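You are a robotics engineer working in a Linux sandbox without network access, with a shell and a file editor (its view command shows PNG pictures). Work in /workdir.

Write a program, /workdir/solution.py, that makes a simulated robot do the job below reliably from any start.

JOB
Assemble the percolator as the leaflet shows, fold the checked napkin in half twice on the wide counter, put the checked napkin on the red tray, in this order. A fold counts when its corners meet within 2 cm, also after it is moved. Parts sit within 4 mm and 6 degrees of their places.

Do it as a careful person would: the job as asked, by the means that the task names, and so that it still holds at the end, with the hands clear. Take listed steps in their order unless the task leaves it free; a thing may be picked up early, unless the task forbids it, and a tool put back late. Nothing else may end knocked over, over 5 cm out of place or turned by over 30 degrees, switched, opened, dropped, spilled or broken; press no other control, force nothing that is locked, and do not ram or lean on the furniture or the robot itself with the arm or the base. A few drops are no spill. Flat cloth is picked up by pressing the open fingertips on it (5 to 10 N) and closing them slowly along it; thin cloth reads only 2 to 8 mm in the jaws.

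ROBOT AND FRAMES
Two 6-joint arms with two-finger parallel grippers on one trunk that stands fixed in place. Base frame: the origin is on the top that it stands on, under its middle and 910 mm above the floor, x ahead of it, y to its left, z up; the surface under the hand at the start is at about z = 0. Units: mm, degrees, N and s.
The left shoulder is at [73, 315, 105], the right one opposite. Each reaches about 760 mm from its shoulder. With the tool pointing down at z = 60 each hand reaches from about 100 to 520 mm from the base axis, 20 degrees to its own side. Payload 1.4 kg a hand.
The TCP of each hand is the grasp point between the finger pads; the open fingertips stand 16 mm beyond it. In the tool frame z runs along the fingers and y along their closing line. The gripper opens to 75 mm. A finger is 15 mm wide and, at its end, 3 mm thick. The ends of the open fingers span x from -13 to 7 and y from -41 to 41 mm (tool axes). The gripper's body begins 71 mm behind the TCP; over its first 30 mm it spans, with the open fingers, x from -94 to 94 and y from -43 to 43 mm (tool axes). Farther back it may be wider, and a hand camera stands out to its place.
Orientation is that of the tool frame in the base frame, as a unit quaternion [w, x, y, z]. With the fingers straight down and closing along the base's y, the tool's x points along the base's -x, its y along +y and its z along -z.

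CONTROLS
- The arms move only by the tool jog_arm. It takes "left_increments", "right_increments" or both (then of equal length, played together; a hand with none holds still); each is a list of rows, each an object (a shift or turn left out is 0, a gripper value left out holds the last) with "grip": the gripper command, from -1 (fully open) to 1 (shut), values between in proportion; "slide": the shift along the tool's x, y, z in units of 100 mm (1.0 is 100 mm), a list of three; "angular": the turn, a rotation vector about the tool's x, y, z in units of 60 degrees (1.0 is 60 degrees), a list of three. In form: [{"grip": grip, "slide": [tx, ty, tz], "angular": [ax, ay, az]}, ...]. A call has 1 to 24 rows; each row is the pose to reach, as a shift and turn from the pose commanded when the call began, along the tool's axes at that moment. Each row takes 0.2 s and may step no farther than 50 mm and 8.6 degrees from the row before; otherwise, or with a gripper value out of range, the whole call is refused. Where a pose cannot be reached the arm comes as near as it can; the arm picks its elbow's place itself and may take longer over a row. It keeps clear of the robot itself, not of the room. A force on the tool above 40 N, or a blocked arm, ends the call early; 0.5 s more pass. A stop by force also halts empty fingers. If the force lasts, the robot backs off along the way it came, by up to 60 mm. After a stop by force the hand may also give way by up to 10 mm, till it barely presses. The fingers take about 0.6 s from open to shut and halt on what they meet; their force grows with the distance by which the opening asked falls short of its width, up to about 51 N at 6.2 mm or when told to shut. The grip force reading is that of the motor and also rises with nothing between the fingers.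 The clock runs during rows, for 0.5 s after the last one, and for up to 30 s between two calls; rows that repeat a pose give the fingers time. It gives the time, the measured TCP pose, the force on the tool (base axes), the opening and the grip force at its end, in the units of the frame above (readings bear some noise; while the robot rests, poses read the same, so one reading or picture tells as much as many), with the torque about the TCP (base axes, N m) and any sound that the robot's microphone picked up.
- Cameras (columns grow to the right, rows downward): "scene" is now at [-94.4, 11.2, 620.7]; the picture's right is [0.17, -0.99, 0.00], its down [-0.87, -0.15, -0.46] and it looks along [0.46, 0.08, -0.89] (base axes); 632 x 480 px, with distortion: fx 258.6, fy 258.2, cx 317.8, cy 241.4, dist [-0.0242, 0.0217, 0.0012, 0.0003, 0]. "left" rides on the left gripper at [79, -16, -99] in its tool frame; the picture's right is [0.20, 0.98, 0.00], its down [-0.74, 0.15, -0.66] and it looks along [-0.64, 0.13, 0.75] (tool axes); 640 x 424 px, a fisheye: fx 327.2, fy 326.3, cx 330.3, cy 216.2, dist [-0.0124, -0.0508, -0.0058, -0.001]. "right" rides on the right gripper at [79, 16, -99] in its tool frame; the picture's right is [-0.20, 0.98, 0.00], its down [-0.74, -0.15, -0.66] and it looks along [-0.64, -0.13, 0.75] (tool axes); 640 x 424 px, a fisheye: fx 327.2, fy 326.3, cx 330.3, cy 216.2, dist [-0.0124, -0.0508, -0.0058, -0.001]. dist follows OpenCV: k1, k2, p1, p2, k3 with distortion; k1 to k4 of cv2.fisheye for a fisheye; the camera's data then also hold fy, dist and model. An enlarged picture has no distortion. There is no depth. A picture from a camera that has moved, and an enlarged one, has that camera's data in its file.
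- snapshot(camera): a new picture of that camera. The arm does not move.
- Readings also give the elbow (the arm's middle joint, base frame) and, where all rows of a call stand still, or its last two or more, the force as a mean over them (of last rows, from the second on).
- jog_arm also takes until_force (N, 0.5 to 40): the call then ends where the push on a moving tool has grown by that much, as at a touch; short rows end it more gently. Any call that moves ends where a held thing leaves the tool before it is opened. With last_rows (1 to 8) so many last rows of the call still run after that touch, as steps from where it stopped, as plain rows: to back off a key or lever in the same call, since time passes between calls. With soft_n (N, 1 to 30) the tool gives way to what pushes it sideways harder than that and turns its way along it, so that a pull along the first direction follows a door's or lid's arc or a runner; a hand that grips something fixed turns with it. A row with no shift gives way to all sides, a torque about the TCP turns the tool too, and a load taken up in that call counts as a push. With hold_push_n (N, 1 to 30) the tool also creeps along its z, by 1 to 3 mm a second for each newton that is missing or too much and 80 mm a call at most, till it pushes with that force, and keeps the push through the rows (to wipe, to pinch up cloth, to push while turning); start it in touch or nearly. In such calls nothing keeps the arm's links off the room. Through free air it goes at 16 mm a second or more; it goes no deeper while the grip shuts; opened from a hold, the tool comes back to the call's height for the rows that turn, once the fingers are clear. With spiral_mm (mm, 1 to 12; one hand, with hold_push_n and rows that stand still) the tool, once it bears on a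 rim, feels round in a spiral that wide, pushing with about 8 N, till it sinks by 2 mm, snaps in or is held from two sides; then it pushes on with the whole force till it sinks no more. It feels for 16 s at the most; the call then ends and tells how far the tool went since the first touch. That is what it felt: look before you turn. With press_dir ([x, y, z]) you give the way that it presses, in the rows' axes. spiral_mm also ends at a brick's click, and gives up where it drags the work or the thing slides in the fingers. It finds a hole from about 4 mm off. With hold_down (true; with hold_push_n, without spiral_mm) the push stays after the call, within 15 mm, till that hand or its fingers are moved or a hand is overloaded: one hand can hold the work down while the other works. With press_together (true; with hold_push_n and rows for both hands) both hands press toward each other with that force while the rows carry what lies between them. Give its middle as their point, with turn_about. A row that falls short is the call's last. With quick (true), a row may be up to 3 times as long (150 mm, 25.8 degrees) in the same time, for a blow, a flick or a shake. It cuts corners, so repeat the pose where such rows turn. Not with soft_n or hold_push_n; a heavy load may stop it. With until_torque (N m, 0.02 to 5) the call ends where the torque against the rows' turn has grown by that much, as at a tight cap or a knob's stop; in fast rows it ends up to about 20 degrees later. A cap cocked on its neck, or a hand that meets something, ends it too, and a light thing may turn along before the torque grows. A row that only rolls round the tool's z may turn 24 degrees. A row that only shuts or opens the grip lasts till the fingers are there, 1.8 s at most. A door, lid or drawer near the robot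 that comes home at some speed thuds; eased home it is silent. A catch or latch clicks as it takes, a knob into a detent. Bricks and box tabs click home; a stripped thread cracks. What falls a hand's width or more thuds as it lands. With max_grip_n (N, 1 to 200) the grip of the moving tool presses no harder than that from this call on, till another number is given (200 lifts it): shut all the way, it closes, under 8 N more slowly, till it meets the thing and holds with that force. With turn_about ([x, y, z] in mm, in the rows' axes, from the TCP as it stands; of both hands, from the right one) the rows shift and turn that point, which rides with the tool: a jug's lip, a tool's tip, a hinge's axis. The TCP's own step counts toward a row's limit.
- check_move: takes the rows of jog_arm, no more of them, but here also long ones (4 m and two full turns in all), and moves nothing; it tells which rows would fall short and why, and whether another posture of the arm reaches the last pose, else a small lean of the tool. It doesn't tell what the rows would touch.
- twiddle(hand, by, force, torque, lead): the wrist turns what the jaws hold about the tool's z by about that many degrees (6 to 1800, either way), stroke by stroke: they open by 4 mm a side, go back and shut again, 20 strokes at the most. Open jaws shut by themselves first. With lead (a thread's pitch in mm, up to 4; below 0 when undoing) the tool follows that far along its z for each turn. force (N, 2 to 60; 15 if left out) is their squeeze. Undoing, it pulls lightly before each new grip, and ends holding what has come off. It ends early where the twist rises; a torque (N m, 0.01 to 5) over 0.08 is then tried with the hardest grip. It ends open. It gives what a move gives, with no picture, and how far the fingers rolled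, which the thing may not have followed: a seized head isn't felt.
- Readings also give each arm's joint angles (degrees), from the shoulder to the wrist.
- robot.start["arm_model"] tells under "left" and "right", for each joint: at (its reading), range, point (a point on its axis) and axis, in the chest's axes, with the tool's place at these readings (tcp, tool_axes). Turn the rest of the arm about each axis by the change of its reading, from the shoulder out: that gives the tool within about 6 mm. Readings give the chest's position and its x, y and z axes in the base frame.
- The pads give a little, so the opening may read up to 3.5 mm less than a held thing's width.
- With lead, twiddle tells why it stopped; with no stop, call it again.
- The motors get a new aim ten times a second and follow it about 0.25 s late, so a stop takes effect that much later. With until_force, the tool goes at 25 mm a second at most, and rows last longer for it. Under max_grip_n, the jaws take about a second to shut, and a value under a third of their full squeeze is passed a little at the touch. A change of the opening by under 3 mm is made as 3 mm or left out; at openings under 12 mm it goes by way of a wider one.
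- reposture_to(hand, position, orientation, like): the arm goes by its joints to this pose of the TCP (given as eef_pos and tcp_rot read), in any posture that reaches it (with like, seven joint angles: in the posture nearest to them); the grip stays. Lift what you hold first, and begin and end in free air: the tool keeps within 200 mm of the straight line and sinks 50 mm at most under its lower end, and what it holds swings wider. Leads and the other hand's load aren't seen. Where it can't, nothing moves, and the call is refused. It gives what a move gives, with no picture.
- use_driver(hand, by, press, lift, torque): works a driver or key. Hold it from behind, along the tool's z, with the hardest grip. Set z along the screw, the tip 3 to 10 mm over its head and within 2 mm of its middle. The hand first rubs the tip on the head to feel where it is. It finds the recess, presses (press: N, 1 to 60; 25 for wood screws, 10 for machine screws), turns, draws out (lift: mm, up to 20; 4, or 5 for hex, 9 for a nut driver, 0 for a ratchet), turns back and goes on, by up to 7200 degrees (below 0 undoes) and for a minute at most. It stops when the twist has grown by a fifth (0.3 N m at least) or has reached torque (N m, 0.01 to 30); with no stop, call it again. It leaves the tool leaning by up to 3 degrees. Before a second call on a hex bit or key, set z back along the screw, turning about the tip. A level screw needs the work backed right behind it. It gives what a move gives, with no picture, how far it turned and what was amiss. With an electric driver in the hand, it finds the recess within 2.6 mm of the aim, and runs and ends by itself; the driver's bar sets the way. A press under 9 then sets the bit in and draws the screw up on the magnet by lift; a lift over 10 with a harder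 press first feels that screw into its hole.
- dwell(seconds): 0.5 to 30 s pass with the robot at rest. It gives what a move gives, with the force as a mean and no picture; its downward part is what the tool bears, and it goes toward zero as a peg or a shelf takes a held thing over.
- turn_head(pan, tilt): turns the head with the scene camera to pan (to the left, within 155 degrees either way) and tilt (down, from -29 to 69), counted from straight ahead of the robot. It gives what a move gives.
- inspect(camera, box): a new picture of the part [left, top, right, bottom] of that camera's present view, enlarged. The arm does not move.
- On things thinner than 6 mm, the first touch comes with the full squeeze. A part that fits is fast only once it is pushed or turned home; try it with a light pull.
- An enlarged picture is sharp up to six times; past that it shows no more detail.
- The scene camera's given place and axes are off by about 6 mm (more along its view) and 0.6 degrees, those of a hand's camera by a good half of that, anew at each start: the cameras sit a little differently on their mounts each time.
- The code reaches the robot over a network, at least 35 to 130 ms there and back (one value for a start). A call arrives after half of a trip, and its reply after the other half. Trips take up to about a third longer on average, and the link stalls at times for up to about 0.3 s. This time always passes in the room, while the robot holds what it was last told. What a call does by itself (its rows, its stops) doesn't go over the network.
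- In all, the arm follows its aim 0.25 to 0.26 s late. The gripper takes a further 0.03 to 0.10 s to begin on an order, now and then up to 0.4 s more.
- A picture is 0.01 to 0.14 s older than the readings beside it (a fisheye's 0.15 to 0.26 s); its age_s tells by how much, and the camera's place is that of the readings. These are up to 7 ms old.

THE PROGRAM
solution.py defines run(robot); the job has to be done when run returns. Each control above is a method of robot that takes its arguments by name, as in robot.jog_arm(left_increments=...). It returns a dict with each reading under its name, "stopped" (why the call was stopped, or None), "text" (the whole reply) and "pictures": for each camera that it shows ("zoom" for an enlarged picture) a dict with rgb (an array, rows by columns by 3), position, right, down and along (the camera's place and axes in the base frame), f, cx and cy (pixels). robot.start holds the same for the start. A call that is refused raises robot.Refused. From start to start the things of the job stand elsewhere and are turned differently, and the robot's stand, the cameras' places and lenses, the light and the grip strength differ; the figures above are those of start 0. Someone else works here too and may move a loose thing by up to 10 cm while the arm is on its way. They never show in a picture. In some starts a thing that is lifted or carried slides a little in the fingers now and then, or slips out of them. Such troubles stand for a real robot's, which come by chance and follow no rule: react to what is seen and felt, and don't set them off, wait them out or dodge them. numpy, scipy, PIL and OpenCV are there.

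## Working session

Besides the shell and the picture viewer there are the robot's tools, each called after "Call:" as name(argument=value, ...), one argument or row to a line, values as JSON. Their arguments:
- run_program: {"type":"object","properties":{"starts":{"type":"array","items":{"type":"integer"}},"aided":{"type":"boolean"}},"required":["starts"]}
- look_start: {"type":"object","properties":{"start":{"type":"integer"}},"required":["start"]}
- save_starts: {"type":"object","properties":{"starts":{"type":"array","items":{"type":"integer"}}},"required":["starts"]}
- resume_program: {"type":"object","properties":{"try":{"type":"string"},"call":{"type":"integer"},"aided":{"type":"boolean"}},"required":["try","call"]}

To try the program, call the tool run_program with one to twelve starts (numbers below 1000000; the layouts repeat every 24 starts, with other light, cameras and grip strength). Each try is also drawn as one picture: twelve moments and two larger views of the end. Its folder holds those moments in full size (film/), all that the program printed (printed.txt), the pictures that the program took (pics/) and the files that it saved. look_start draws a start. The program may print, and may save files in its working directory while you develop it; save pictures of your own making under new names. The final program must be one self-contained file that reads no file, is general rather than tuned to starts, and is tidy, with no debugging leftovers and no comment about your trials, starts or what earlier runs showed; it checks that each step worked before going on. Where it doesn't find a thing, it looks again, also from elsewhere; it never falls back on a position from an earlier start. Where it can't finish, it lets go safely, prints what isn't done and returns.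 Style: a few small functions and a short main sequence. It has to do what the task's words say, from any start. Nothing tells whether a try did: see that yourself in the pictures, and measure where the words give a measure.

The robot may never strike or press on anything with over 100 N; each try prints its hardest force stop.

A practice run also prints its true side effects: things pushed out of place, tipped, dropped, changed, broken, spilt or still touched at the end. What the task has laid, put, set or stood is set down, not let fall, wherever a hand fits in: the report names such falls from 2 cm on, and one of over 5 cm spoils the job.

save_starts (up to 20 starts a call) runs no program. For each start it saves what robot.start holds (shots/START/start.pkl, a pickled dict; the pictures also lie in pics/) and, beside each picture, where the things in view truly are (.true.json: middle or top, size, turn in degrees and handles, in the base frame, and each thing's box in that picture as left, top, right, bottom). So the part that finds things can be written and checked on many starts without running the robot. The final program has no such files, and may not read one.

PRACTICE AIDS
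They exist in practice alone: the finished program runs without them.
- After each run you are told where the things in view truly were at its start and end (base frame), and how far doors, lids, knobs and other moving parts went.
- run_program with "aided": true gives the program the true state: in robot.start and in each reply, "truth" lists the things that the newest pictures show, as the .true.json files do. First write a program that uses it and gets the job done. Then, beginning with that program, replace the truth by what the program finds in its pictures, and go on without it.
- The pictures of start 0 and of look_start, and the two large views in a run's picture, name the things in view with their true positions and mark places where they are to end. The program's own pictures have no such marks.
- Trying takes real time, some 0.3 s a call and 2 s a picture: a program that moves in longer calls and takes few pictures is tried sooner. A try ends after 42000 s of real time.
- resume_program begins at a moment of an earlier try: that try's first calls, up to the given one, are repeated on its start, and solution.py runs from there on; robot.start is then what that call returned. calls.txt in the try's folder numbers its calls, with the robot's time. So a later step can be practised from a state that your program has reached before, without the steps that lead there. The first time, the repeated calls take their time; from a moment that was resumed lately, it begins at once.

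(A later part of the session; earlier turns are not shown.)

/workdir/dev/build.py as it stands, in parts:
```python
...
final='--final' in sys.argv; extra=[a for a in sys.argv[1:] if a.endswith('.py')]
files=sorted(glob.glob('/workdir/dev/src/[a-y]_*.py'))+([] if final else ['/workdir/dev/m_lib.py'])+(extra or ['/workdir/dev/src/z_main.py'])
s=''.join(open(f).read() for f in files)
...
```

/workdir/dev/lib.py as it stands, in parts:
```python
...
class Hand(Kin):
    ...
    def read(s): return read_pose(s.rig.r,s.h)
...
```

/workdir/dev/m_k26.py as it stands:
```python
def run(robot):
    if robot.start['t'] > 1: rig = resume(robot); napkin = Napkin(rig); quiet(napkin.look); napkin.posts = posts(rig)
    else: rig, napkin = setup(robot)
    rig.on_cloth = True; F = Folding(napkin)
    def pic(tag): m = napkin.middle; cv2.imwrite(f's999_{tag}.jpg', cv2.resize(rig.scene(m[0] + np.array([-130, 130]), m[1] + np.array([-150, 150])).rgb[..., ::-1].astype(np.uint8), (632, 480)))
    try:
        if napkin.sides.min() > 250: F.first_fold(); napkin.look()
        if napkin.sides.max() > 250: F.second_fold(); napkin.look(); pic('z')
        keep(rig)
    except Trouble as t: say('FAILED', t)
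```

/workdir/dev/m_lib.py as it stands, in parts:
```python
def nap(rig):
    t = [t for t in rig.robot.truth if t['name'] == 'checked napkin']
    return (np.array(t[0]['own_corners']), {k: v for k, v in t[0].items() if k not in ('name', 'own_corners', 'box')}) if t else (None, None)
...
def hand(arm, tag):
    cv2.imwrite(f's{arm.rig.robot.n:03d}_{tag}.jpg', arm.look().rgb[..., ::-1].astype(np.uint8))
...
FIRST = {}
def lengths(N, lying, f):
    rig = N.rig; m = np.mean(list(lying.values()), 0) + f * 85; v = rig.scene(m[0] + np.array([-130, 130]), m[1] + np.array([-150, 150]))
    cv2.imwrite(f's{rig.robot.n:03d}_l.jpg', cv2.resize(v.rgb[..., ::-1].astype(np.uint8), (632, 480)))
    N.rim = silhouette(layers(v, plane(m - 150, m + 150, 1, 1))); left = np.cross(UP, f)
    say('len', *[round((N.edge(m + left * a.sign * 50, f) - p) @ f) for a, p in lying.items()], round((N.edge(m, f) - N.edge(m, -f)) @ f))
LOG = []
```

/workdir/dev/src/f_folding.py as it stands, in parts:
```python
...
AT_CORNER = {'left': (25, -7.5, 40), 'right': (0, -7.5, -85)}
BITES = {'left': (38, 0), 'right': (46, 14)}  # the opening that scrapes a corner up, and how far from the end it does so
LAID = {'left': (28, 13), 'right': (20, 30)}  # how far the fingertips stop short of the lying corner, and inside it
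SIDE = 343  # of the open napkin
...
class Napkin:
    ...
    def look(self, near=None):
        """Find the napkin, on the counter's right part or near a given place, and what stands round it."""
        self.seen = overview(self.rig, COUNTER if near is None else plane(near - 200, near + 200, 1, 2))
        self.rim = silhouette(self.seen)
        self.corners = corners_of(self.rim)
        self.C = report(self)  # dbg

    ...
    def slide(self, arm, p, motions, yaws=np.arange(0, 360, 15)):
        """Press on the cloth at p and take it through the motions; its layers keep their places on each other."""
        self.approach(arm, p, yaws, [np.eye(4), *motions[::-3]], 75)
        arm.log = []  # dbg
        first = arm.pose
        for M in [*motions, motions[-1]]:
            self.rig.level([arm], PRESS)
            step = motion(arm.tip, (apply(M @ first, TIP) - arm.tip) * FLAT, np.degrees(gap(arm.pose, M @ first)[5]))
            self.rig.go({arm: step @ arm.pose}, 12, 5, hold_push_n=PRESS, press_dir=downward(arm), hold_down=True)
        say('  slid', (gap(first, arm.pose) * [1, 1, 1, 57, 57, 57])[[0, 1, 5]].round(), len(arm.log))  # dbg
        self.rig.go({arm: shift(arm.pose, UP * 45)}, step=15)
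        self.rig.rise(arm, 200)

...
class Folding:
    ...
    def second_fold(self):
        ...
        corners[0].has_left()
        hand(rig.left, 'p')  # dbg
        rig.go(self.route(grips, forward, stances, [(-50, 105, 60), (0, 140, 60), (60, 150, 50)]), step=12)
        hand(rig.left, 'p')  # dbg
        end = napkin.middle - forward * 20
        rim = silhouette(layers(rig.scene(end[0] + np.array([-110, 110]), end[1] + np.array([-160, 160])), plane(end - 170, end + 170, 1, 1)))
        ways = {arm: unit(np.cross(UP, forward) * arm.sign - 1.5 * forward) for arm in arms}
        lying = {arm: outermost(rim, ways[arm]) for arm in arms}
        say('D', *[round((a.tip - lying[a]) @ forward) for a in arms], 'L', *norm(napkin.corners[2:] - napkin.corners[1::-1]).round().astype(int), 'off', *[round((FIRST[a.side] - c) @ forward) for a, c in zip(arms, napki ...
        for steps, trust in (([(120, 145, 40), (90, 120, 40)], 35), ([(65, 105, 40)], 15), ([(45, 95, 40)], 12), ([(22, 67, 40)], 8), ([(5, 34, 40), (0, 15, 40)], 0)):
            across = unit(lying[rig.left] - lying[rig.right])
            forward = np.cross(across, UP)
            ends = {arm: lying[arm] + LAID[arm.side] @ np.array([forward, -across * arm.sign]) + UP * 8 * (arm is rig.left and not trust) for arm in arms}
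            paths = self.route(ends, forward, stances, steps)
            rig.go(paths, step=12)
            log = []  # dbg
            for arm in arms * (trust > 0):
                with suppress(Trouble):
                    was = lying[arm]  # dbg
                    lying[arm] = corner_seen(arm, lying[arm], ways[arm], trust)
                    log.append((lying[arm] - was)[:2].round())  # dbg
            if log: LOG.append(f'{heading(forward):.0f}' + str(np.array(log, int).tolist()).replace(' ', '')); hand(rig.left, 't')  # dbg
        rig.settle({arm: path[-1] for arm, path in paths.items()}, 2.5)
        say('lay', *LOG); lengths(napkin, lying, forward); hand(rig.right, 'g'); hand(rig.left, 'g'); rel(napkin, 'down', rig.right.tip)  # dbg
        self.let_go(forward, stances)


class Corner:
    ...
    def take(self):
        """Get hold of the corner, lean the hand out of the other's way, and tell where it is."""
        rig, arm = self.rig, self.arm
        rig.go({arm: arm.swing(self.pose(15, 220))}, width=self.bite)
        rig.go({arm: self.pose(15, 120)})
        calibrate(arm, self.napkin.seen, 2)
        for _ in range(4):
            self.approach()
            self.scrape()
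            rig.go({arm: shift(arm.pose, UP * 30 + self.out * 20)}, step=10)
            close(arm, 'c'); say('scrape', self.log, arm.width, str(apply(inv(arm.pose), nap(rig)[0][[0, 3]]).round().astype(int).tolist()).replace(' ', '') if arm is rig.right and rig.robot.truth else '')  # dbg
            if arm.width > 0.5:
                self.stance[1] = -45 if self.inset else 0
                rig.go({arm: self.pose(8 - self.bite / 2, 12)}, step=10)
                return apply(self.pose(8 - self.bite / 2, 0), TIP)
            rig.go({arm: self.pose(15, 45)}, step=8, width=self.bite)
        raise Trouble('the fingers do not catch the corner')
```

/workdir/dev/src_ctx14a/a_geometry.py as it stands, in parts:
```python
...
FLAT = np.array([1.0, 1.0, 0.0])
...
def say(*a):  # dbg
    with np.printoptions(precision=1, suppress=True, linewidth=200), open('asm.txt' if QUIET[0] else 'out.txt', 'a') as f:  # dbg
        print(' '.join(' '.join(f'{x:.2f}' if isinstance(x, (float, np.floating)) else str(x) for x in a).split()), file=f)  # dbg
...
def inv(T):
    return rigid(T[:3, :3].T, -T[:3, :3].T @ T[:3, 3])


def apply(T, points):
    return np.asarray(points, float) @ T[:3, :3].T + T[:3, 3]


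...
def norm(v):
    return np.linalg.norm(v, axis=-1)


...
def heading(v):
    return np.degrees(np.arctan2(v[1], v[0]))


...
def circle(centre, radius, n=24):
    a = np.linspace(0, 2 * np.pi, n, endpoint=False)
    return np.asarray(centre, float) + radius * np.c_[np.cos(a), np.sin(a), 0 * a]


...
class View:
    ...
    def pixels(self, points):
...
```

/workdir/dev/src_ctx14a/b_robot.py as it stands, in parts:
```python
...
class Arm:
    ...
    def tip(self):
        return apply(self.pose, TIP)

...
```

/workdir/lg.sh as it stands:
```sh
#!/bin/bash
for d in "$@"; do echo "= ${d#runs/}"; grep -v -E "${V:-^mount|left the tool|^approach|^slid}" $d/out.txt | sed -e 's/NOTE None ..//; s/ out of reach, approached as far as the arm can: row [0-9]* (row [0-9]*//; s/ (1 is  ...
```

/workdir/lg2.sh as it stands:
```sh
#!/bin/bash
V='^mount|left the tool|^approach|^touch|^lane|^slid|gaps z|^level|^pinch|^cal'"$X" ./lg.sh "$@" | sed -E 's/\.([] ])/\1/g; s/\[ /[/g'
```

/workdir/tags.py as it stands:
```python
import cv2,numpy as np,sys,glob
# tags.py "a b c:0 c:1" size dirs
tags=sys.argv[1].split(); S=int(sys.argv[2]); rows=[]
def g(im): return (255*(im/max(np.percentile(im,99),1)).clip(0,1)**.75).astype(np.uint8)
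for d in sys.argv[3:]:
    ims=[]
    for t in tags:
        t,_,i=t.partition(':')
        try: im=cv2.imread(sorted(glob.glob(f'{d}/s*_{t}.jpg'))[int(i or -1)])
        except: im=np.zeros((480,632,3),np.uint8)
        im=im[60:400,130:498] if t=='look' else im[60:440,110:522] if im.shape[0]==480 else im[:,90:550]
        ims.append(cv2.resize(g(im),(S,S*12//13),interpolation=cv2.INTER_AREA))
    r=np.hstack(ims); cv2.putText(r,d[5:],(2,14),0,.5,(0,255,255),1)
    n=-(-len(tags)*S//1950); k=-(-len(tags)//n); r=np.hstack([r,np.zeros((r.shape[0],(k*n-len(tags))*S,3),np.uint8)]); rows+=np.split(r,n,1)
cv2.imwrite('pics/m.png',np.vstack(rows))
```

Call:
resume_program(
  try="103_start113",
  call=122,
  aided=true,
)

```text
start 113: the program ran to its end; ended at 271 s after 88 calls; force stops 0; side effects: none; picture: runs/114_start113/film.png
truly, at the start (base frame, mm): percolator middle [354.0, 130.0, 58.0], turned -171.0 degrees; pump stem middle [406.0, 272.0, 56.0], turned -91.0 degrees; coil spring middle [351.0, 337.0, 12.0], turned -91.0 degrees; coffee strainer middle [414.0, 398.0, 22.0], turned -91.0 degrees; spreader disc middle [282.0, 400.0, 10.0], turned -91.0 degrees; percolator lid middle [288.0, 276.0, 24.0], turned -91.0 degrees; checked napkin middle [415.0, -180.0, 0.0], its own corners [[209.0, -39.0, 1.0], [275.0, -375.0, 1.0], [612.0, -316.0, 1.0], [545.0, 21.0, 1.0]], 100% lying open; wide counter top [400.0, 70.0, 0.0], turned -90.0 degrees; red tray top [347.0, 333.0, 4.0], turned -91.0 degrees; red tray middle [347.0, 333.0, 6.0], turned -91.0 degrees; microwave door middle [481.0, -493.0, 144.0], turned to 0.0 degrees (shut 0.0, open 100.0); microwave time dial middle [236.0, -468.0, 149.0], turned to 0.0 degrees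 (shut 0.0, open 330.0); microwave stop button middle [258.0, -477.0, 47.0], slid to -0.0 (shut 0.0, open 2.0); microwave start button middle [214.0, -477.0, 47.0], slid to -0.0 (shut 0.0, open 2.0); percolator leaflet middle [708.0, 161.0, 133.0], turned -84.0 degrees; microwave turntable middle [472.0, -663.0, 49.0], turned to 0.0 degrees (shut 0.0, open 90.0)
truly, at the end (base frame, mm): percolator middle [354.0, 130.0, 58.0], turned -171.0 degrees; pump stem middle [406.0, 272.0, 56.0], turned -91.0 degrees; coil spring middle [351.0, 337.0, 12.0], turned -91.0 degrees; coffee strainer middle [414.0, 398.0, 22.0], turned -91.0 degrees; spreader disc middle [282.0, 400.0, 10.0], turned -91.0 degrees; percolator lid middle [288.0, 276.0, 24.0], turned -91.0 degrees; checked napkin middle [313.0, -126.0, 6.0], its own corners [[257.0, -219.0, 9.0], [270.0, -247.0, 1.0], [265.0, -245.0, 1.0], [316.0, -89.0, 2.0]], 28% lying open; wide counter top [400.0, 70.0, 0.0], turned -90.0 degrees; red tray top [347.0, 333.0, 4.0], turned -91.0 degrees; microwave time dial middle [236.0, -468.0, 149.0], turned to 0.0 degrees (shut 0.0, open 330.0); microwave door middle [481.0, -493.0, 144.0], turned to 0.0 degrees (shut 0.0, open 100.0); microwave stop button middle [258.0, -477.0, 47.0], slid to -0.0 (shut 0.0, open 2.0); microwave start button middle [214.0, -477.0, 47.0], slid to -0.0 (shut 0.0, open 2.0); red tray middle [347.0, 333.0, 6.0], turned -91.0 degrees; glass dish middle [425.0, -678.0, 296.0], turned 180.0 degrees
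truly, parts that move: microwave door turns from 0 (shut) to 100 (open) degrees: 0 at the start, 0 to 0 on the way, 0 at the end; microwave time dial turns from 0 (shut) to 330 (open) degrees: 0 at the start, 0 to 0 on the way, 0 at the end; microwave stop button slides from 0 (shut) to 2 (open) mm: -0 at the start, -0 to -0 on the way, -0 at the end; microwave start button slides from 0 (shut) to 2 (open) mm: -0 at the start, -0 to -0 on the way, -0 at the end; microwave turntable turns from 0 (shut) to 90 (open) degrees: 0 at the start, 0 to 0 on the way, 0 at the end
```

```bash
cd /workdir && X='|^arr' ./lg2.sh runs/114*; python3 tags.py "c:0 b c p:0 p:1 p:2 t:0 t:2 g:1 z" 380 runs/114*
```

```text
= 114_start113
scrape [-3, 9, -6, 39] 1.80 [[-5,0,16],[9,6,2]]
scrape [-3, 4, -6, 33] 1.80
held [[4,34,6],[18,30,14],[331,-6,0],[338,-3,1]] [12 34 6] # 53
left 0.82 0.00
D 240 225 L 354 336 off 5 -7 z 155 158
lay 13[[4,6],[-13,22]] 17[[4,3],[-12,-4]] 23[[3,2]] 24[[0,4]]
len 169 140 44
down [[171,68,16],[121,170,1],[173,17,0],[178,19,2]] [166 68 20] # 83
look [317 -138] 20 [178 175] gaps 32 28 143 5 165 164 [[-25,-11],[-23,-42],[-27,-38],[75,91]] z 23 # 87
```

View /workdir/pics/m.png

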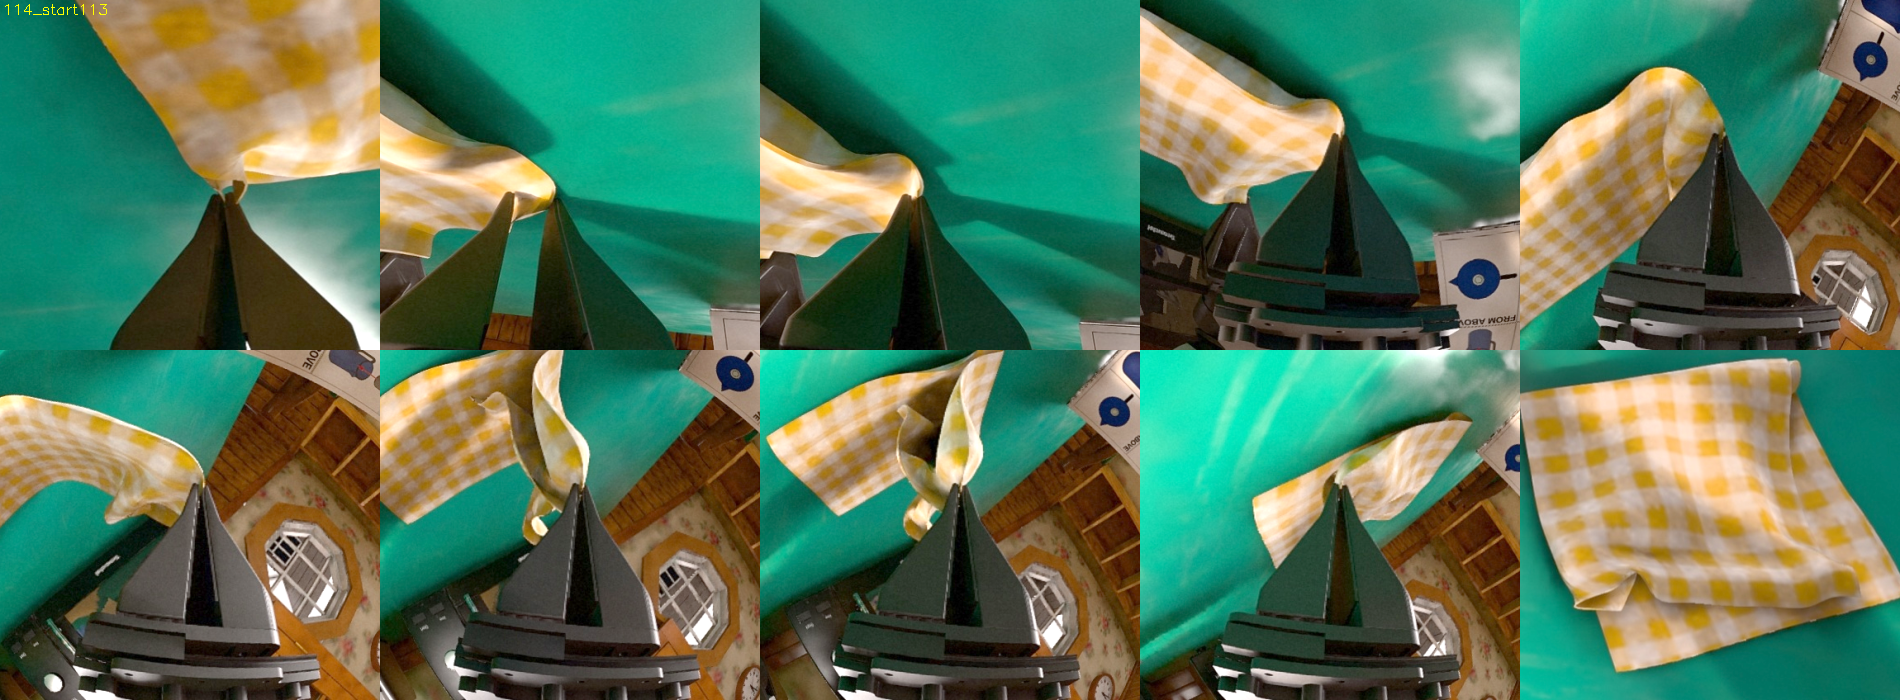

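```bash
cd /workdir && python3 - <<'E'
p='dev/src/f_folding.py'; s=open(p).read()
s=s.replace("'right': (46, 14)}","'right': (46, 22)}").replace("'right': (20, 30)}","'right': (24, 25)}")
s=s.replace("apply(inv(arm.pose), nap(rig)[0][[0, 3]])","in_tool(self.napkin)")
s=s.replace("            if log: LOG.append(f'{heading(forward):.0f}' + str(np.array(log, int).tolist()).replace(' ', '')); hand(rig.left, 't')  # dbg\n","            track(napkin, lying)  # dbg\n")
s=s.replace("            log = []  # dbg\n","").replace("                    was = lying[arm]  # dbg\n","").replace("                    log.append((lying[arm] - was)[:2].round())  # dbg\n","")
s=s.replace("say('lay', *LOG); lengths(napkin, lying, forward); hand(rig.right, 'g'); hand(rig.left, 'g'); rel","rel")
a=s.index("        say('D', "); b=s.index('\n',a); s=s[:a]+"        track(napkin, lying)  # dbg"+s[b:]
open(p,'w').write(s)
open('dev/m_lib.py','a').write('''
def ints(v): return str(np.round(v).astype(int).tolist()).replace(' ', '')
def mapped(N): return nap(N.rig)[0] + (FIRST['right'] - N.C[0]) * FLAT
def in_tool(N):
    FIRST['tool'] = apply(inv(N.rig.right.pose), mapped(N)[[0, 3]]); return FIRST['tool']
def track(N, lying):
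    rig = N.rig
    for arm in rig.arms:
        v = arm.look(); im = np.ascontiguousarray(v.rgb[..., ::-1].astype(np.uint8))
        for p in lying.values(): cv2.circle(im, tuple(int(u) for u in v.pixels(p)), 4, (0, 0, 255), -1)
        cv2.imwrite(f's{rig.robot.n:03d}_{arm.side[0].upper()}.jpg', im)
    if rig.robot.truth:
        C = mapped(N); d = lying[rig.left] - lying[rig.right]
        say('trk', round(rig.right.tip[2]), 'hand', ints(apply(rig.right.pose, FIRST['tool'][0]) - C[0]), 'corner', ints((lying[rig.right] - C[2])[:2]), 'w', round(norm(d)), round(heading(d) - 90))
''')
E
python3 dev/build.py dev/m_k26.py
```

```text
1570 lines
```

Call:
resume_program(
  try="103_start113",
  call=122,
  aided=true,
)

```text
start 113: the program ran to its end; ended at 263 s after 89 calls; force stops 1, the hardest at 60 N; side effects: gingham napkin is still touched; picture: runs/115_start113/film.png
truly, at the start (base frame, mm): percolator middle [354.0, 130.0, 58.0], turned -171.0 degrees; pump stem middle [406.0, 272.0, 56.0], turned -91.0 degrees; coil spring middle [351.0, 337.0, 12.0], turned -91.0 degrees; coffee strainer middle [414.0, 398.0, 22.0], turned -91.0 degrees; spreader disc middle [282.0, 400.0, 10.0], turned -91.0 degrees; percolator lid middle [288.0, 276.0, 24.0], turned -91.0 degrees; checked napkin middle [415.0, -180.0, 0.0], its own corners [[209.0, -39.0, 1.0], [275.0, -375.0, 1.0], [612.0, -316.0, 1.0], [545.0, 21.0, 1.0]], 100% lying open; wide counter top [400.0, 70.0, 0.0], turned -90.0 degrees; red tray top [347.0, 333.0, 4.0], turned -91.0 degrees; red tray middle [347.0, 333.0, 6.0], turned -91.0 degrees; microwave door middle [481.0, -493.0, 144.0], turned to 0.0 degrees (shut 0.0, open 100.0); microwave time dial middle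 [236.0, -468.0, 149.0], turned to 0.0 degrees (shut 0.0, open 330.0); microwave stop button middle [258.0, -477.0, 47.0], slid to -0.0 (shut 0.0, open 2.0); microwave start button middle [214.0, -477.0, 47.0], slid to -0.0 (shut 0.0, open 2.0); percolator leaflet middle [708.0, 161.0, 133.0], turned -84.0 degrees; microwave turntable middle [472.0, -663.0, 49.0], turned to 0.0 degrees (shut 0.0, open 90.0)
truly, at the end (base frame, mm): percolator middle [354.0, 130.0, 58.0], turned -171.0 degrees; coffee strainer middle [414.0, 398.0, 22.0], turned -91.0 degrees; spreader disc middle [282.0, 400.0, 10.0], turned -91.0 degrees; percolator lid middle [288.0, 276.0, 24.0], turned -91.0 degrees; checked napkin middle [361.0, -241.0, 6.0], its own corners [[349.0, -266.0, 28.0], [349.0, -334.0, 1.0], [338.0, -336.0, 1.0], [357.0, -299.0, 28.0]], 23% lying open; wide counter top [400.0, 70.0, 0.0], turned -90.0 degrees; microwave stop button middle [258.0, -477.0, 47.0], slid to -0.0 (shut 0.0, open 2.0); microwave start button middle [214.0, -477.0, 47.0], slid to -0.0 (shut 0.0, open 2.0); microwave door middle [481.0, -493.0, 144.0], turned to -0.0 degrees (shut 0.0, open 100.0); microwave turntable middle [472.0, -663.0, 49.0], turned to 0.0 degrees (shut 0.0, open 90.0); toaster cancel button middle [-10.0, -495.0, 38.0], slid to -0.0 (shut 0.0, open 2.0); red tray middle [347.0, 333.0, 6.0], turned -91.0 degrees
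truly, parts that move: microwave door turns from 0 (shut) to 100 (open) degrees: 0 at the start, 0 to 0 on the way, -0 at the end; microwave time dial turns from 0 (shut) to 330 (open) degrees: 0 at the start, 0 to 0 on the way, 0 at the end; microwave stop button slides from 0 (shut) to 2 (open) mm: -0 at the start, -0 to -0 on the way, -0 at the end; microwave start button slides from 0 (shut) to 2 (open) mm: -0 at the start, -0 to -0 on the way, -0 at the end; microwave turntable turns from 0 (shut) to 90 (open) degrees: 0 at the start, 0 to 0 on the way, 0 at the end; toaster cancel button slides from 0 (shut) to 2 (open) mm: -0 at the start, -0 to -0 on the way, -0 at the end
```

```bash
cd /workdir && X='|^arr' ./lg2.sh runs/115*; python3 tags.py "L:0 L:1 L:3 L:4 L:5 c:0 R:0 R:1 R:3 R:4 R:5 z" 320 runs/115*
```

```text
= 115_start113
scrape [-3, 7, -6, 44] 2.10 [[-20,-7,16],[-9,-6,2]]
scrape [-3, 3, -6, 35] 1.80
held [[5,36,4],[17,25,16],[319,-10,0],[330,-7,1]] [21 36 7] # 53
left 0.84 0.00
trk 156 hand [-13,1,21] corner [-9,2] w 171 16
trk 120 hand [-11,2,21] corner [-8,5] w 186 15
trk 109 hand [-10,-1,20] corner [-8,4] w 187 14
trk 99 hand [-9,1,20] corner [-8,4] w 186 15
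trk 71 hand [-8,-1,19] corner [-6,6] w 185 15
trk 21 hand [-5,-1,16] corner [-5,6] w 185 15
down [[138,15,14],[146,-5,22],[150,-47,0],[160,-44,0]] [140 -5 18] # 88
NOTE stopped in row 2 (left hand): the force on the tool passed its limit at 60 N (the readings are from after the stop); the comm
FAILED stopped in row 2 (left hand): the force on the tool passed its limit at 60 N (the readings are from after the stop); the co
```

```bash
cd /workdir && ls && wc -l dev/src/*.py && ls runs | tail -5
```

```text
crop.py
dev
f2.sh
flipm.py
layouts.txt
lg.sh
lg2.sh
montage.py
pics
ridge.py
runs
see.sh
sh.py
shots
show.sh
solution.py
start0
tags.py
  192 dev/src/a_geometry.py
  272 dev/src/b_robot.py
  168 dev/src/c_parts.py
  245 dev/src/d_assembly.py
  127 dev/src/e_cloth_vision.py
  361 dev/src/f_folding.py
  114 dev/src/g_delivery.py
   24 dev/src/z_main.py
 1503 total
111_start113
112_start113
113_start113
114_start113
115_start113
```

```bash
cd /workdir && cat dev/src/f_folding.py
```

```text
# ---------------------------------------------------------------- handling the napkin

PRESS, OPENING = 9, 60  # the force of the fingertips on the cloth, and the opening that a pinch begins with
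LEVEL = -1  # the tilt at which both fingers bear about alike once they press
LANDING = 275  # x of the fingertips when they have laid a fold down
ON_CLOTH = lattice(range(-30, 46, 5), [LEVEL], [0])
IN_AIR = lattice(range(-30, 51, 5), range(-10, 61, 10), [0])
AT_CORNER = {'left': (25, -7.5, 40), 'right': (0, -7.5, -85)}
BITES = {'left': (38, 0), 'right': (46, 22)}  # the opening that scrapes a corner up, and how far from the end it does so
LAID = {'left': (28, 13), 'right': (24, 25)}  # how far the fingertips stop short of the lying corner, and inside it
SIDE = 343  # of the open napkin


def slanted(arm, p, forward, lean, tilt, swing):
    """The pose with the tips at p that closes along `forward` turned by the swing, tilts that way and leans inward."""
    yaw = heading(forward) + swing
    return tilted(tips_at(p, yaw - 90 * arm.sign, lean), towards(yaw), tilt)


def upper_side(T):
    """The way from the lower finger of a tilted hand to the upper one."""
    return T[:3, 1] * np.sign(T[2, 1])


def plan_hands(points, forward, wishes, stances, posts):
    """For both hands, the stances (lean, tilt, skew) nearest to the wished ones that leave them room; and that room."""
    rooms, bodies, costs = [], [], []
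    for arm, p in points.items():
        room, body = zip(*(arm.clearance(slanted(arm, p, forward, *stance), posts) for stance in stances))
        rooms.append(np.array(room))
        bodies.append(np.array(body))
        costs.append(np.sum(((stances - wishes[arm]) / [20, 15, 12]) ** 2, 1) + 0.5 * np.maximum(15 - rooms[-1], 0))
    a, b = bodies[0][:, None, :, None], bodies[1][:, None]
    apart = np.min(norm(a[..., :3] - b[..., :3]) - a[..., 3] - b[..., 3], (2, 3)) - 40
    i, j = np.unravel_index(np.argmin(costs[0][:, None] + costs[1] + 0.5 * np.maximum(30 - apart, 0)), apart.shape)
    return dict(zip(points, stances[[i, j]])), min(rooms[0][i], rooms[1][j], apart[i, j])


def motion(centre, move, angle):
    """A level motion that turns things about the centre and shifts them."""
    return rigid(about_z(angle), centre + move) @ rigid(p=-centre)


def oblong_room(poses, half, posts):
    """The room between the posts and an oblong with these half sides at the poses (x, y, heading)."""
    room = np.inf
    for place, radius, _ in posts:
        d = (place[0] - poses[..., 0] + 1j * (place[1] - poses[..., 1])) * np.exp(-1j * np.radians(poses[..., 2]))
        dx, dy = np.abs(d.real) - half[0], np.abs(d.imag) - half[1]
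        room = np.minimum(room, np.hypot(np.maximum(dx, 0), np.maximum(dy, 0)) + np.minimum(np.maximum(dx, dy), 0) - radius)
    return room


class Napkin:
    """Where the napkin lies, and the ways of sliding it."""

    def __init__(self, rig):
        self.rig = rig
        self.posts = self.seen = self.rim = self.corners = None

    def look(self, near=None):
        """Find the napkin, on the counter's right part or near a given place, and what stands round it."""
        self.seen = overview(self.rig, COUNTER if near is None else plane(near - 200, near + 200, 1, 2))
        self.rim = silhouette(self.seen)
        self.corners = corners_of(self.rim)
        self.C = report(self)  # dbg

    @property
    def middle(self):
        return self.corners.mean(0)

    @property
    def forward(self):
        near_left, near_right, far_right, far_left = self.corners
        return unit(far_left - near_left + far_right - near_right)

    @property
    def sides(self):
        """The napkin's lengths away from the robot and across."""
        edges = norm(self.corners - np.roll(self.corners, 1, 0))
        return np.array([edges[::2].mean(), edges[1::2].mean()])

    @property
    def barriers(self):
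        """The posts that the lying napkin can run into."""
        bases = [(arm.base + [0, y, 0], 50 - abs(y) / 4, 0) for arm in self.rig.arms for y in (-65, 0, 65)]
        return self.posts[:1] + self.posts[-2:] + bases

    def edge(self, p, way):
        """The point where the napkin ends, going that way from p."""
        offsets = self.rim - p
        reach = offsets[np.abs(offsets @ np.cross(way, UP)) < 25] @ way
        return p + way * np.median(reach[reach > 0])

    def check(self, arms, sigma):
        if not all(calibrate(arm, self.seen, sigma) for arm in arms):
            raise Trouble('the napkin is not where it was seen')

    def approach(self, arm, p, yaws, motions, width):
        """Press the open fingers on the cloth at p, in the pose that leaves the hand most room during the motions."""
        rig, poses = self.rig, [tips_at(p, yaw, lean) for yaw in yaws for lean in (0, -15, 15, -30, 30)]
        rooms = [min(arm.clearance(M @ T, self.posts)[0] for M in [rigid(p=UP * 30), *motions]) for T in poses]
        best = np.argmax(np.minimum(rooms, 20) - [60 * T[2, 2] - 0.02 * arm.solve(T)[1] for T in poses])
        say('  approach', arm.side, p[:2], yaws[best // 5], best % 5, rooms[best])  # dbg
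        if rooms[best] < -10:
            raise Trouble('there is no room for the hand')
        rig.go({arm: arm.swing(arm.raised(poses[best], 210))}, width=width)
        rig.go({arm: arm.raised(poses[best], 110)})
        self.check([arm], 3)
        rig.go({arm: arm.raised(poses[best], 55)}, step=25)
        rig.settle({arm: shift(poses[best], UP * 22)}, 2, step=25)
        rig.touch(arm, p[2] + 1, PRESS, 10)

    def slide(self, arm, p, motions, yaws=np.arange(0, 360, 15)):
        """Press on the cloth at p and take it through the motions; its layers keep their places on each other."""
        self.approach(arm, p, yaws, [np.eye(4), *motions[::-3]], 75)
        arm.log = []  # dbg
        first = arm.pose
        for M in [*motions, motions[-1]]:
            self.rig.level([arm], PRESS)
            step = motion(arm.tip, (apply(M @ first, TIP) - arm.tip) * FLAT, np.degrees(gap(arm.pose, M @ first)[5]))
            self.rig.go({arm: step @ arm.pose}, 12, 5, hold_push_n=PRESS, press_dir=downward(arm), hold_down=True)
        say('  slid', (gap(first, arm.pose) * [1, 1, 1, 57, 57, 57])[[0, 1, 5]].round(), len(arm.log))  # dbg
        self.rig.go({arm: shift(arm.pose, UP * 45)}, step=15)
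        self.rig.rise(arm, 200)

    def arrange(self, half, twist, hands, places, cost):
        """Slide the napkin to a place (x, y, heading) of low cost where each hand has room in one of its poses on it."""
        def worth(place):
            T = rigid(about_z(place[2]), place * FLAT)
            room = min(oblong_room(place, half, self.barriers) + 20, 22)
            for arm, poses in hands.items():
                room = min(room, max(arm.clearance(T @ pose, self.posts)[0] for pose in poses)) if room > -20 else room
            return room - cost(place)

        goal = max(places, key=worth)
        for margin in (8, 12, 16, 24, 32):
            length, width = self.sides
            now = at_height(self.middle, heading(self.forward) + 90 * (length < 0.75 * width))
            say('arr', *now.round().astype(int), round(worth(now)), '>', *goal.astype(int), round(worth(goal)))  # dbg
            if worth(now) > worth(goal) - margin:
                return
            change = goal - now + UP * twist * np.clip((goal - now)[2] / 3, -1, 1)
            motions = [motion(self.middle, step * FLAT, step[2]) for step in np.linspace(0, change, int(norm(change) / 11) + 3)[1:]]
            self.slide(self.rig.right, self.middle, motions, now[2] + np.arange(90, 450, 30 if half[0] == half[1] else 180))
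            self.look()
        raise Trouble('the napkin does not slide to where there is room')


class Folding:
    """Folds the napkin by pinching it up along its middle with both hands and laying it down doubled."""

    def __init__(self, napkin):
        self.rig, self.napkin = napkin.rig, napkin

    def grips(self):
        """The points near the middle of the left and right edge at which the hands pinch."""
        napkin = self.napkin
        across = unit([1, -1, -1, 1] @ napkin.corners)
        return {arm: napkin.edge(napkin.middle, across * arm.sign) - across * arm.sign * 16 for arm in self.rig.arms}

    def route(self, grips, forward, stances, steps):
        """The hands' poses at each step (ahead, height, tilt) from the grip points, each planned from the one before."""
        paths = {arm: [] for arm in grips}
        for ahead, height, tilt in steps:
            points = {arm: p + forward * ahead + UP * height for arm, p in grips.items()}
            wishes = {arm: (stances[arm][0], tilt, 0) for arm in grips}
            stances, room = plan_hands(points, forward, wishes, IN_AIR, self.napkin.posts)
            if room < 8: say('  tight', ahead, height, *stances.values(), room)  # dbg
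            for arm in grips:
                paths[arm].append(slanted(arm, points[arm], forward, *stances[arm]))
        return paths

    def descend(self, grips, stances, opening):
        """Bring the open hands just over the grip points, checking on the way that they see the napkin where it was."""
        rig, forward = self.rig, self.napkin.forward
        paths = self.route(grips, forward, stances, [(0, 80, 0), (0, 130, 0), (0, 240, 30)])
        low = {arm: slanted(arm, grips[arm], forward, *stances[arm]) for arm in grips}
        rig.go({arm: arm.swing(path[2]) for arm, path in paths.items()}, width=75)
        rig.go({arm: path[1] for arm, path in paths.items()})
        for arm in grips:
            if not arm.mount.any():
                arm.find_mount()
        self.napkin.check(grips, 0.5)
        rig.go({arm: [paths[arm][0], shift(low[arm], UP * 30)] for arm in grips}, step=25, width=opening)
        self.napkin.check(grips, 0.5)
        rig.settle({arm: shift(T, UP * 10) for arm, T in low.items()}, 1.2, step=25)
        return low

    def pinch(self, opening, press_till):
        """Press the fingertips on the cloth, gather a ridge between them, and shut them on it."""
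        rig, arms = self.rig, self.rig.arms
        for arm in arms:
            arm.log = []  # dbg
            rig.touch(arm, 0, PRESS, 8, hold_down=True)
        for width in range(opening - 12, max(press_till, 12) - 1, -12):
            rig.level(arms, PRESS)
            for arm in arms: arm.log.append(0)  # dbg
            rig.jog(dict.fromkeys(arms, [jog_row(np.eye(4), width + more) for more in (8, 4, 0, 0)]),
                    hold_push_n=PRESS, press_dir=downward(*arms), hold_down=True)
        say('level', *[str(a.log).replace(',', '') for a in arms]); [close(a, 'o') for a in arms]  # dbg
        if press_till:
            for arm in arms:
                rig.push(arm, 1, 10)
        options = {} if press_till else dict(hold_push_n=PRESS, press_dir=downward(*arms))
        while not rig.jog(dict.fromkeys(arms, [jog_row(np.eye(4), 0)] * 3), **options):
            pass
        say('pinch', *[arm.width for arm in arms])  # dbg
        if min(arm.width for arm in arms) < 1:
            raise Trouble('the fingers catch no cloth')

    def let_go(self, forward, stances):
        """Raise the upper fingers of the tilted hands off the cloth, and draw the lower ones out from under it."""
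        rig = self.rig
        opened = {arm: shift(arm.pose, 18 * upper_side(arm.pose)) for arm in rig.arms}
        rig.go(opened, step=8, width=38)
        clear = {arm: apply(T, TIP) - 25 * unit(T[:3, 2] * FLAT) for arm, T in opened.items()}
        rig.go(self.route(clear, forward, stances, [(0, 10, 45), (-10, 30, 45), (25, 145, 45)]), step=15)

    def landing(self):
        """The place between the pot and the microwave where a fold is laid down."""
        pot, (wall, radius, _) = self.napkin.posts[0][0], self.napkin.posts[-1]
        return np.array([LANDING, min((pot[1] - 44 + wall[1] + radius) / 2, -150), 0])

    def first_fold(self):
        """Pinch the napkin up along its middle till both halves hang, and lay it down doubled."""
        rig, napkin, hang = self.rig, self.napkin, SIDE / 2 - 10
        hands = {arm: [slanted(arm, [0, arm.sign * 155, 0], towards(0), lean, LEVEL, 0) for lean in (-15, 0, 10, 20)] for arm in rig.arms}
        now = at_height(napkin.middle, heading(napkin.forward))
        napkin.arrange((175, 175), 14, hands, [now, *lattice(range(295, 440, 20), range(-305, -120, 15), (-15, 0, 15, 30))],
                       lambda place: norm((place - now) * [0.06, 0.06, 0.12]))
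        keep(rig)  # dbg
        grips, forward = self.grips(), napkin.forward
        stances, room = plan_hands(grips, forward, dict.fromkeys(grips, (0, LEVEL, 0)), ON_CLOTH, napkin.posts)
        say('stances', *stances.values(), room)  # dbg
        low = self.descend(grips, stances, 50)
        self.pinch(50, 26)
        apart = {arm: np.cross(UP, forward) * arm.sign * 4 for arm in grips}
        grips = {arm: p + apart[arm] for arm, p in grips.items()}
        rig.go({arm: shift(T, UP * 55 + apart[arm]) for arm, T in low.items()}, step=15)
        rig.go(self.route(grips, forward, stances, [(0, 70, 0), (0, 110, 10), (0, hang + 20, 30)]), step=15)
        half = norm(np.subtract(*grips.values())) / 2
        ends = {arm: self.landing() + [0, arm.sign * half, 0] for arm in grips}
        steps = [(hang + 45, hang + 20, 40), (hang + 25, hang, 40), (hang - 20, hang - 20, 40), (hang - 60, hang - 52, 40), (10, 20, 45), (0, 13, 45)]
        paths = self.route(ends, towards(0), stances, steps)
        rig.go({arm: path[0] for arm, path in paths.items()}, step=15)
        rig.go({arm: path[1:] for arm, path in paths.items()}, step=15)
        self.let_go(towards(0), stances)

    def second_fold(self):
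        """Turn the doubled napkin lengthwise, take its far corners, draw it out a little, and lay them on the near ones."""
        rig, napkin, arms = self.rig, self.napkin, self.rig.arms[::-1]
        hands = {arm: [slanted(arm, [160, arm.sign * 75, 0], towards(0), *AT_CORNER[arm.side])] for arm in arms}
        napkin.arrange((175, 88), 5, hands, lattice((280, 295, 310), range(-260, -110, 10), (0, 8, 16, 24)),
                       lambda place: norm((place - self.landing() - [20, 25, 0]) * [0.3, 0.05, 0.4]))
        keep(rig)  # dbg
        corners = [Corner(napkin, arm, corner) for arm, corner in zip(arms, napkin.corners[2:])]
        grips = {corner.arm: corner.take() for corner in corners}
        rel(napkin, 'held', rig.right.tip); keep(rig, 'held', napkin.corners, napkin.C, napkin.posts, FIRST)  # dbg
        forward, stances = napkin.forward, {arm: (38 - 8 * arm.sign, 0, 0) for arm in arms}
        hand(rig.left, 'p')  # dbg
        rig.go(self.route(grips, forward, stances, [(-20, 35, 20), (-55, 60, 50)]), step=12)
        corners[0].has_left()
        hand(rig.left, 'p')  # dbg
        rig.go(self.route(grips, forward, stances, [(-50, 105, 60), (0, 140, 60), (60, 150, 50)]), step=12)
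        hand(rig.left, 'p')  # dbg
        end = napkin.middle - forward * 20
        rim = silhouette(layers(rig.scene(end[0] + np.array([-110, 110]), end[1] + np.array([-160, 160])), plane(end - 170, end + 170, 1, 1)))
        ways = {arm: unit(np.cross(UP, forward) * arm.sign - 1.5 * forward) for arm in arms}
        lying = {arm: outermost(rim, ways[arm]) for arm in arms}
        track(napkin, lying)  # dbg
        for steps, trust in (([(120, 145, 40), (90, 120, 40)], 35), ([(65, 105, 40)], 15), ([(45, 95, 40)], 12), ([(22, 67, 40)], 8), ([(5, 34, 40), (0, 15, 40)], 0)):
            across = unit(lying[rig.left] - lying[rig.right])
            forward = np.cross(across, UP)
            ends = {arm: lying[arm] + LAID[arm.side] @ np.array([forward, -across * arm.sign]) + UP * 8 * (arm is rig.left and not trust) for arm in arms}
            paths = self.route(ends, forward, stances, steps)
            rig.go(paths, step=12)
            for arm in arms * (trust > 0):
                with suppress(Trouble):
                    lying[arm] = corner_seen(arm, lying[arm], ways[arm], trust)
            track(napkin, lying)  # dbg
        rig.settle({arm: path[-1] for arm, path in paths.items()}, 2.5)
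        rel(napkin, 'down', rig.right.tip)  # dbg
        self.let_go(forward, stances)


class Corner:
    """A far corner of the doubled napkin, and the hand that takes it."""

    def __init__(self, napkin, arm, place):
        self.rig, self.napkin, self.arm, self.place = napkin.rig, napkin, arm, place
        self.stance, (self.bite, self.inset) = np.array(AT_CORNER[arm.side]), BITES[arm.side]
        self.out, self.diagonal = (about_z(angle) @ napkin.forward for angle in (self.stance[2], 45 * arm.sign))

    def pose(self, distance, z):
        """The hand's pose at the height z, with the open outer finger that far beyond the cloth."""
        p = self.place - self.napkin.forward * self.inset + self.out * (distance - self.bite / 2)
        return self.arm.raised(slanted(self.arm, p, self.napkin.forward, *self.stance), z)

    @property
    def slope(self):
        """The tilt that the hand really has; it nears zero as the inner finger comes down on the cloth."""
        closing = self.arm.pose[:3, 1]
        return np.degrees(np.arcsin(closing[2] * np.sign(closing @ self.out)))

    def approach(self):
        """Set the outer finger on the counter just beyond the corner, and the inner one on the cloth."""
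        rig, arm = self.rig, self.arm
        rig.go({arm: self.pose(15, 45)}, width=self.bite)
        self.place = corner_seen(arm, self.place, self.diagonal, 40)
        rig.settle({arm: self.pose(self.bite / 2, 18)}, 3, step=15)
        rig.touch(arm, 0, 4, 8)
        self.place = corner_seen(arm, self.place, self.diagonal, 40)
        FIRST.setdefault(arm.side, self.place)  # dbg
        rig.go({arm: shift(arm.pose, UP * 25)}, step=10)
        rig.settle({arm: self.pose(5, 8)}, step=10)
        rig.push(arm, PRESS + 1, 6, hold_down=True)
        close(arm, 'a')  # dbg

    def drag(self, distances, widths):
        arm = self.arm
        rows = [jog_row(inv(arm.pose) @ shift(arm.pose, -self.out * d), width) for d, width in zip(distances, widths)]
        self.rig.jog({arm: rows}, hold_push_n=PRESS + 1, press_dir=downward(arm), hold_down=True)

    def scrape(self):
        """Sweep the corner into the jaws. The soft wrist, bent by the drag, keeps the outer finger under both layers."""
        arm, start, steps = self.arm, self.arm.tip, np.arange(1, (self.bite - 10) // 4)
        tilt = lambda: round(self.slope); self.log = []  # dbg
        for _ in range(10):
            if (start - arm.tip) @ self.out < (3 if self.slope > -3.7 else 14):
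                self.drag((3, 6, 9), [None] * 3)
        self.log += [tilt(), round((start - arm.tip) @ self.out)]  # dbg
        self.drag(steps * 1.5, self.bite - steps * 4)
        self.log += [tilt(), round((start - arm.tip) @ self.out)]; close(arm, 'b')  # dbg
        self.rig.jaws(arm, 0, 0)

    def has_left(self):
        """Whether the hand's camera shows bare counter where the lifted corner lay."""
        spot = self.place - self.diagonal * 30
        seen = layers(self.arm.look(), plane(spot - 15, spot + 15, 1, 1))
        say('left', seen.counter.mean(), seen.cloth.mean())  # dbg
        return seen.cloth.mean() < 0.25

    def take(self):
        """Get hold of the corner, lean the hand out of the other's way, and tell where it is."""
        rig, arm = self.rig, self.arm
        rig.go({arm: arm.swing(self.pose(15, 220))}, width=self.bite)
        rig.go({arm: self.pose(15, 120)})
        calibrate(arm, self.napkin.seen, 2)
        for _ in range(4):
            self.approach()
            self.scrape()
            rig.go({arm: shift(arm.pose, UP * 30 + self.out * 20)}, step=10)
            close(arm, 'c'); say('scrape', self.log, arm.width, str(in_tool(self.napkin).round().astype(int).tolist()).replace(' ', '') if arm is rig.right and rig.robot.truth else '')  # dbg
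            if arm.width > 0.5:
                self.stance[1] = -45 if self.inset else 0
                rig.go({arm: self.pose(8 - self.bite / 2, 12)}, step=10)
                return apply(self.pose(8 - self.bite / 2, 0), TIP)
            rig.go({arm: self.pose(15, 45)}, step=8, width=self.bite)
        raise Trouble('the fingers do not catch the corner')
```

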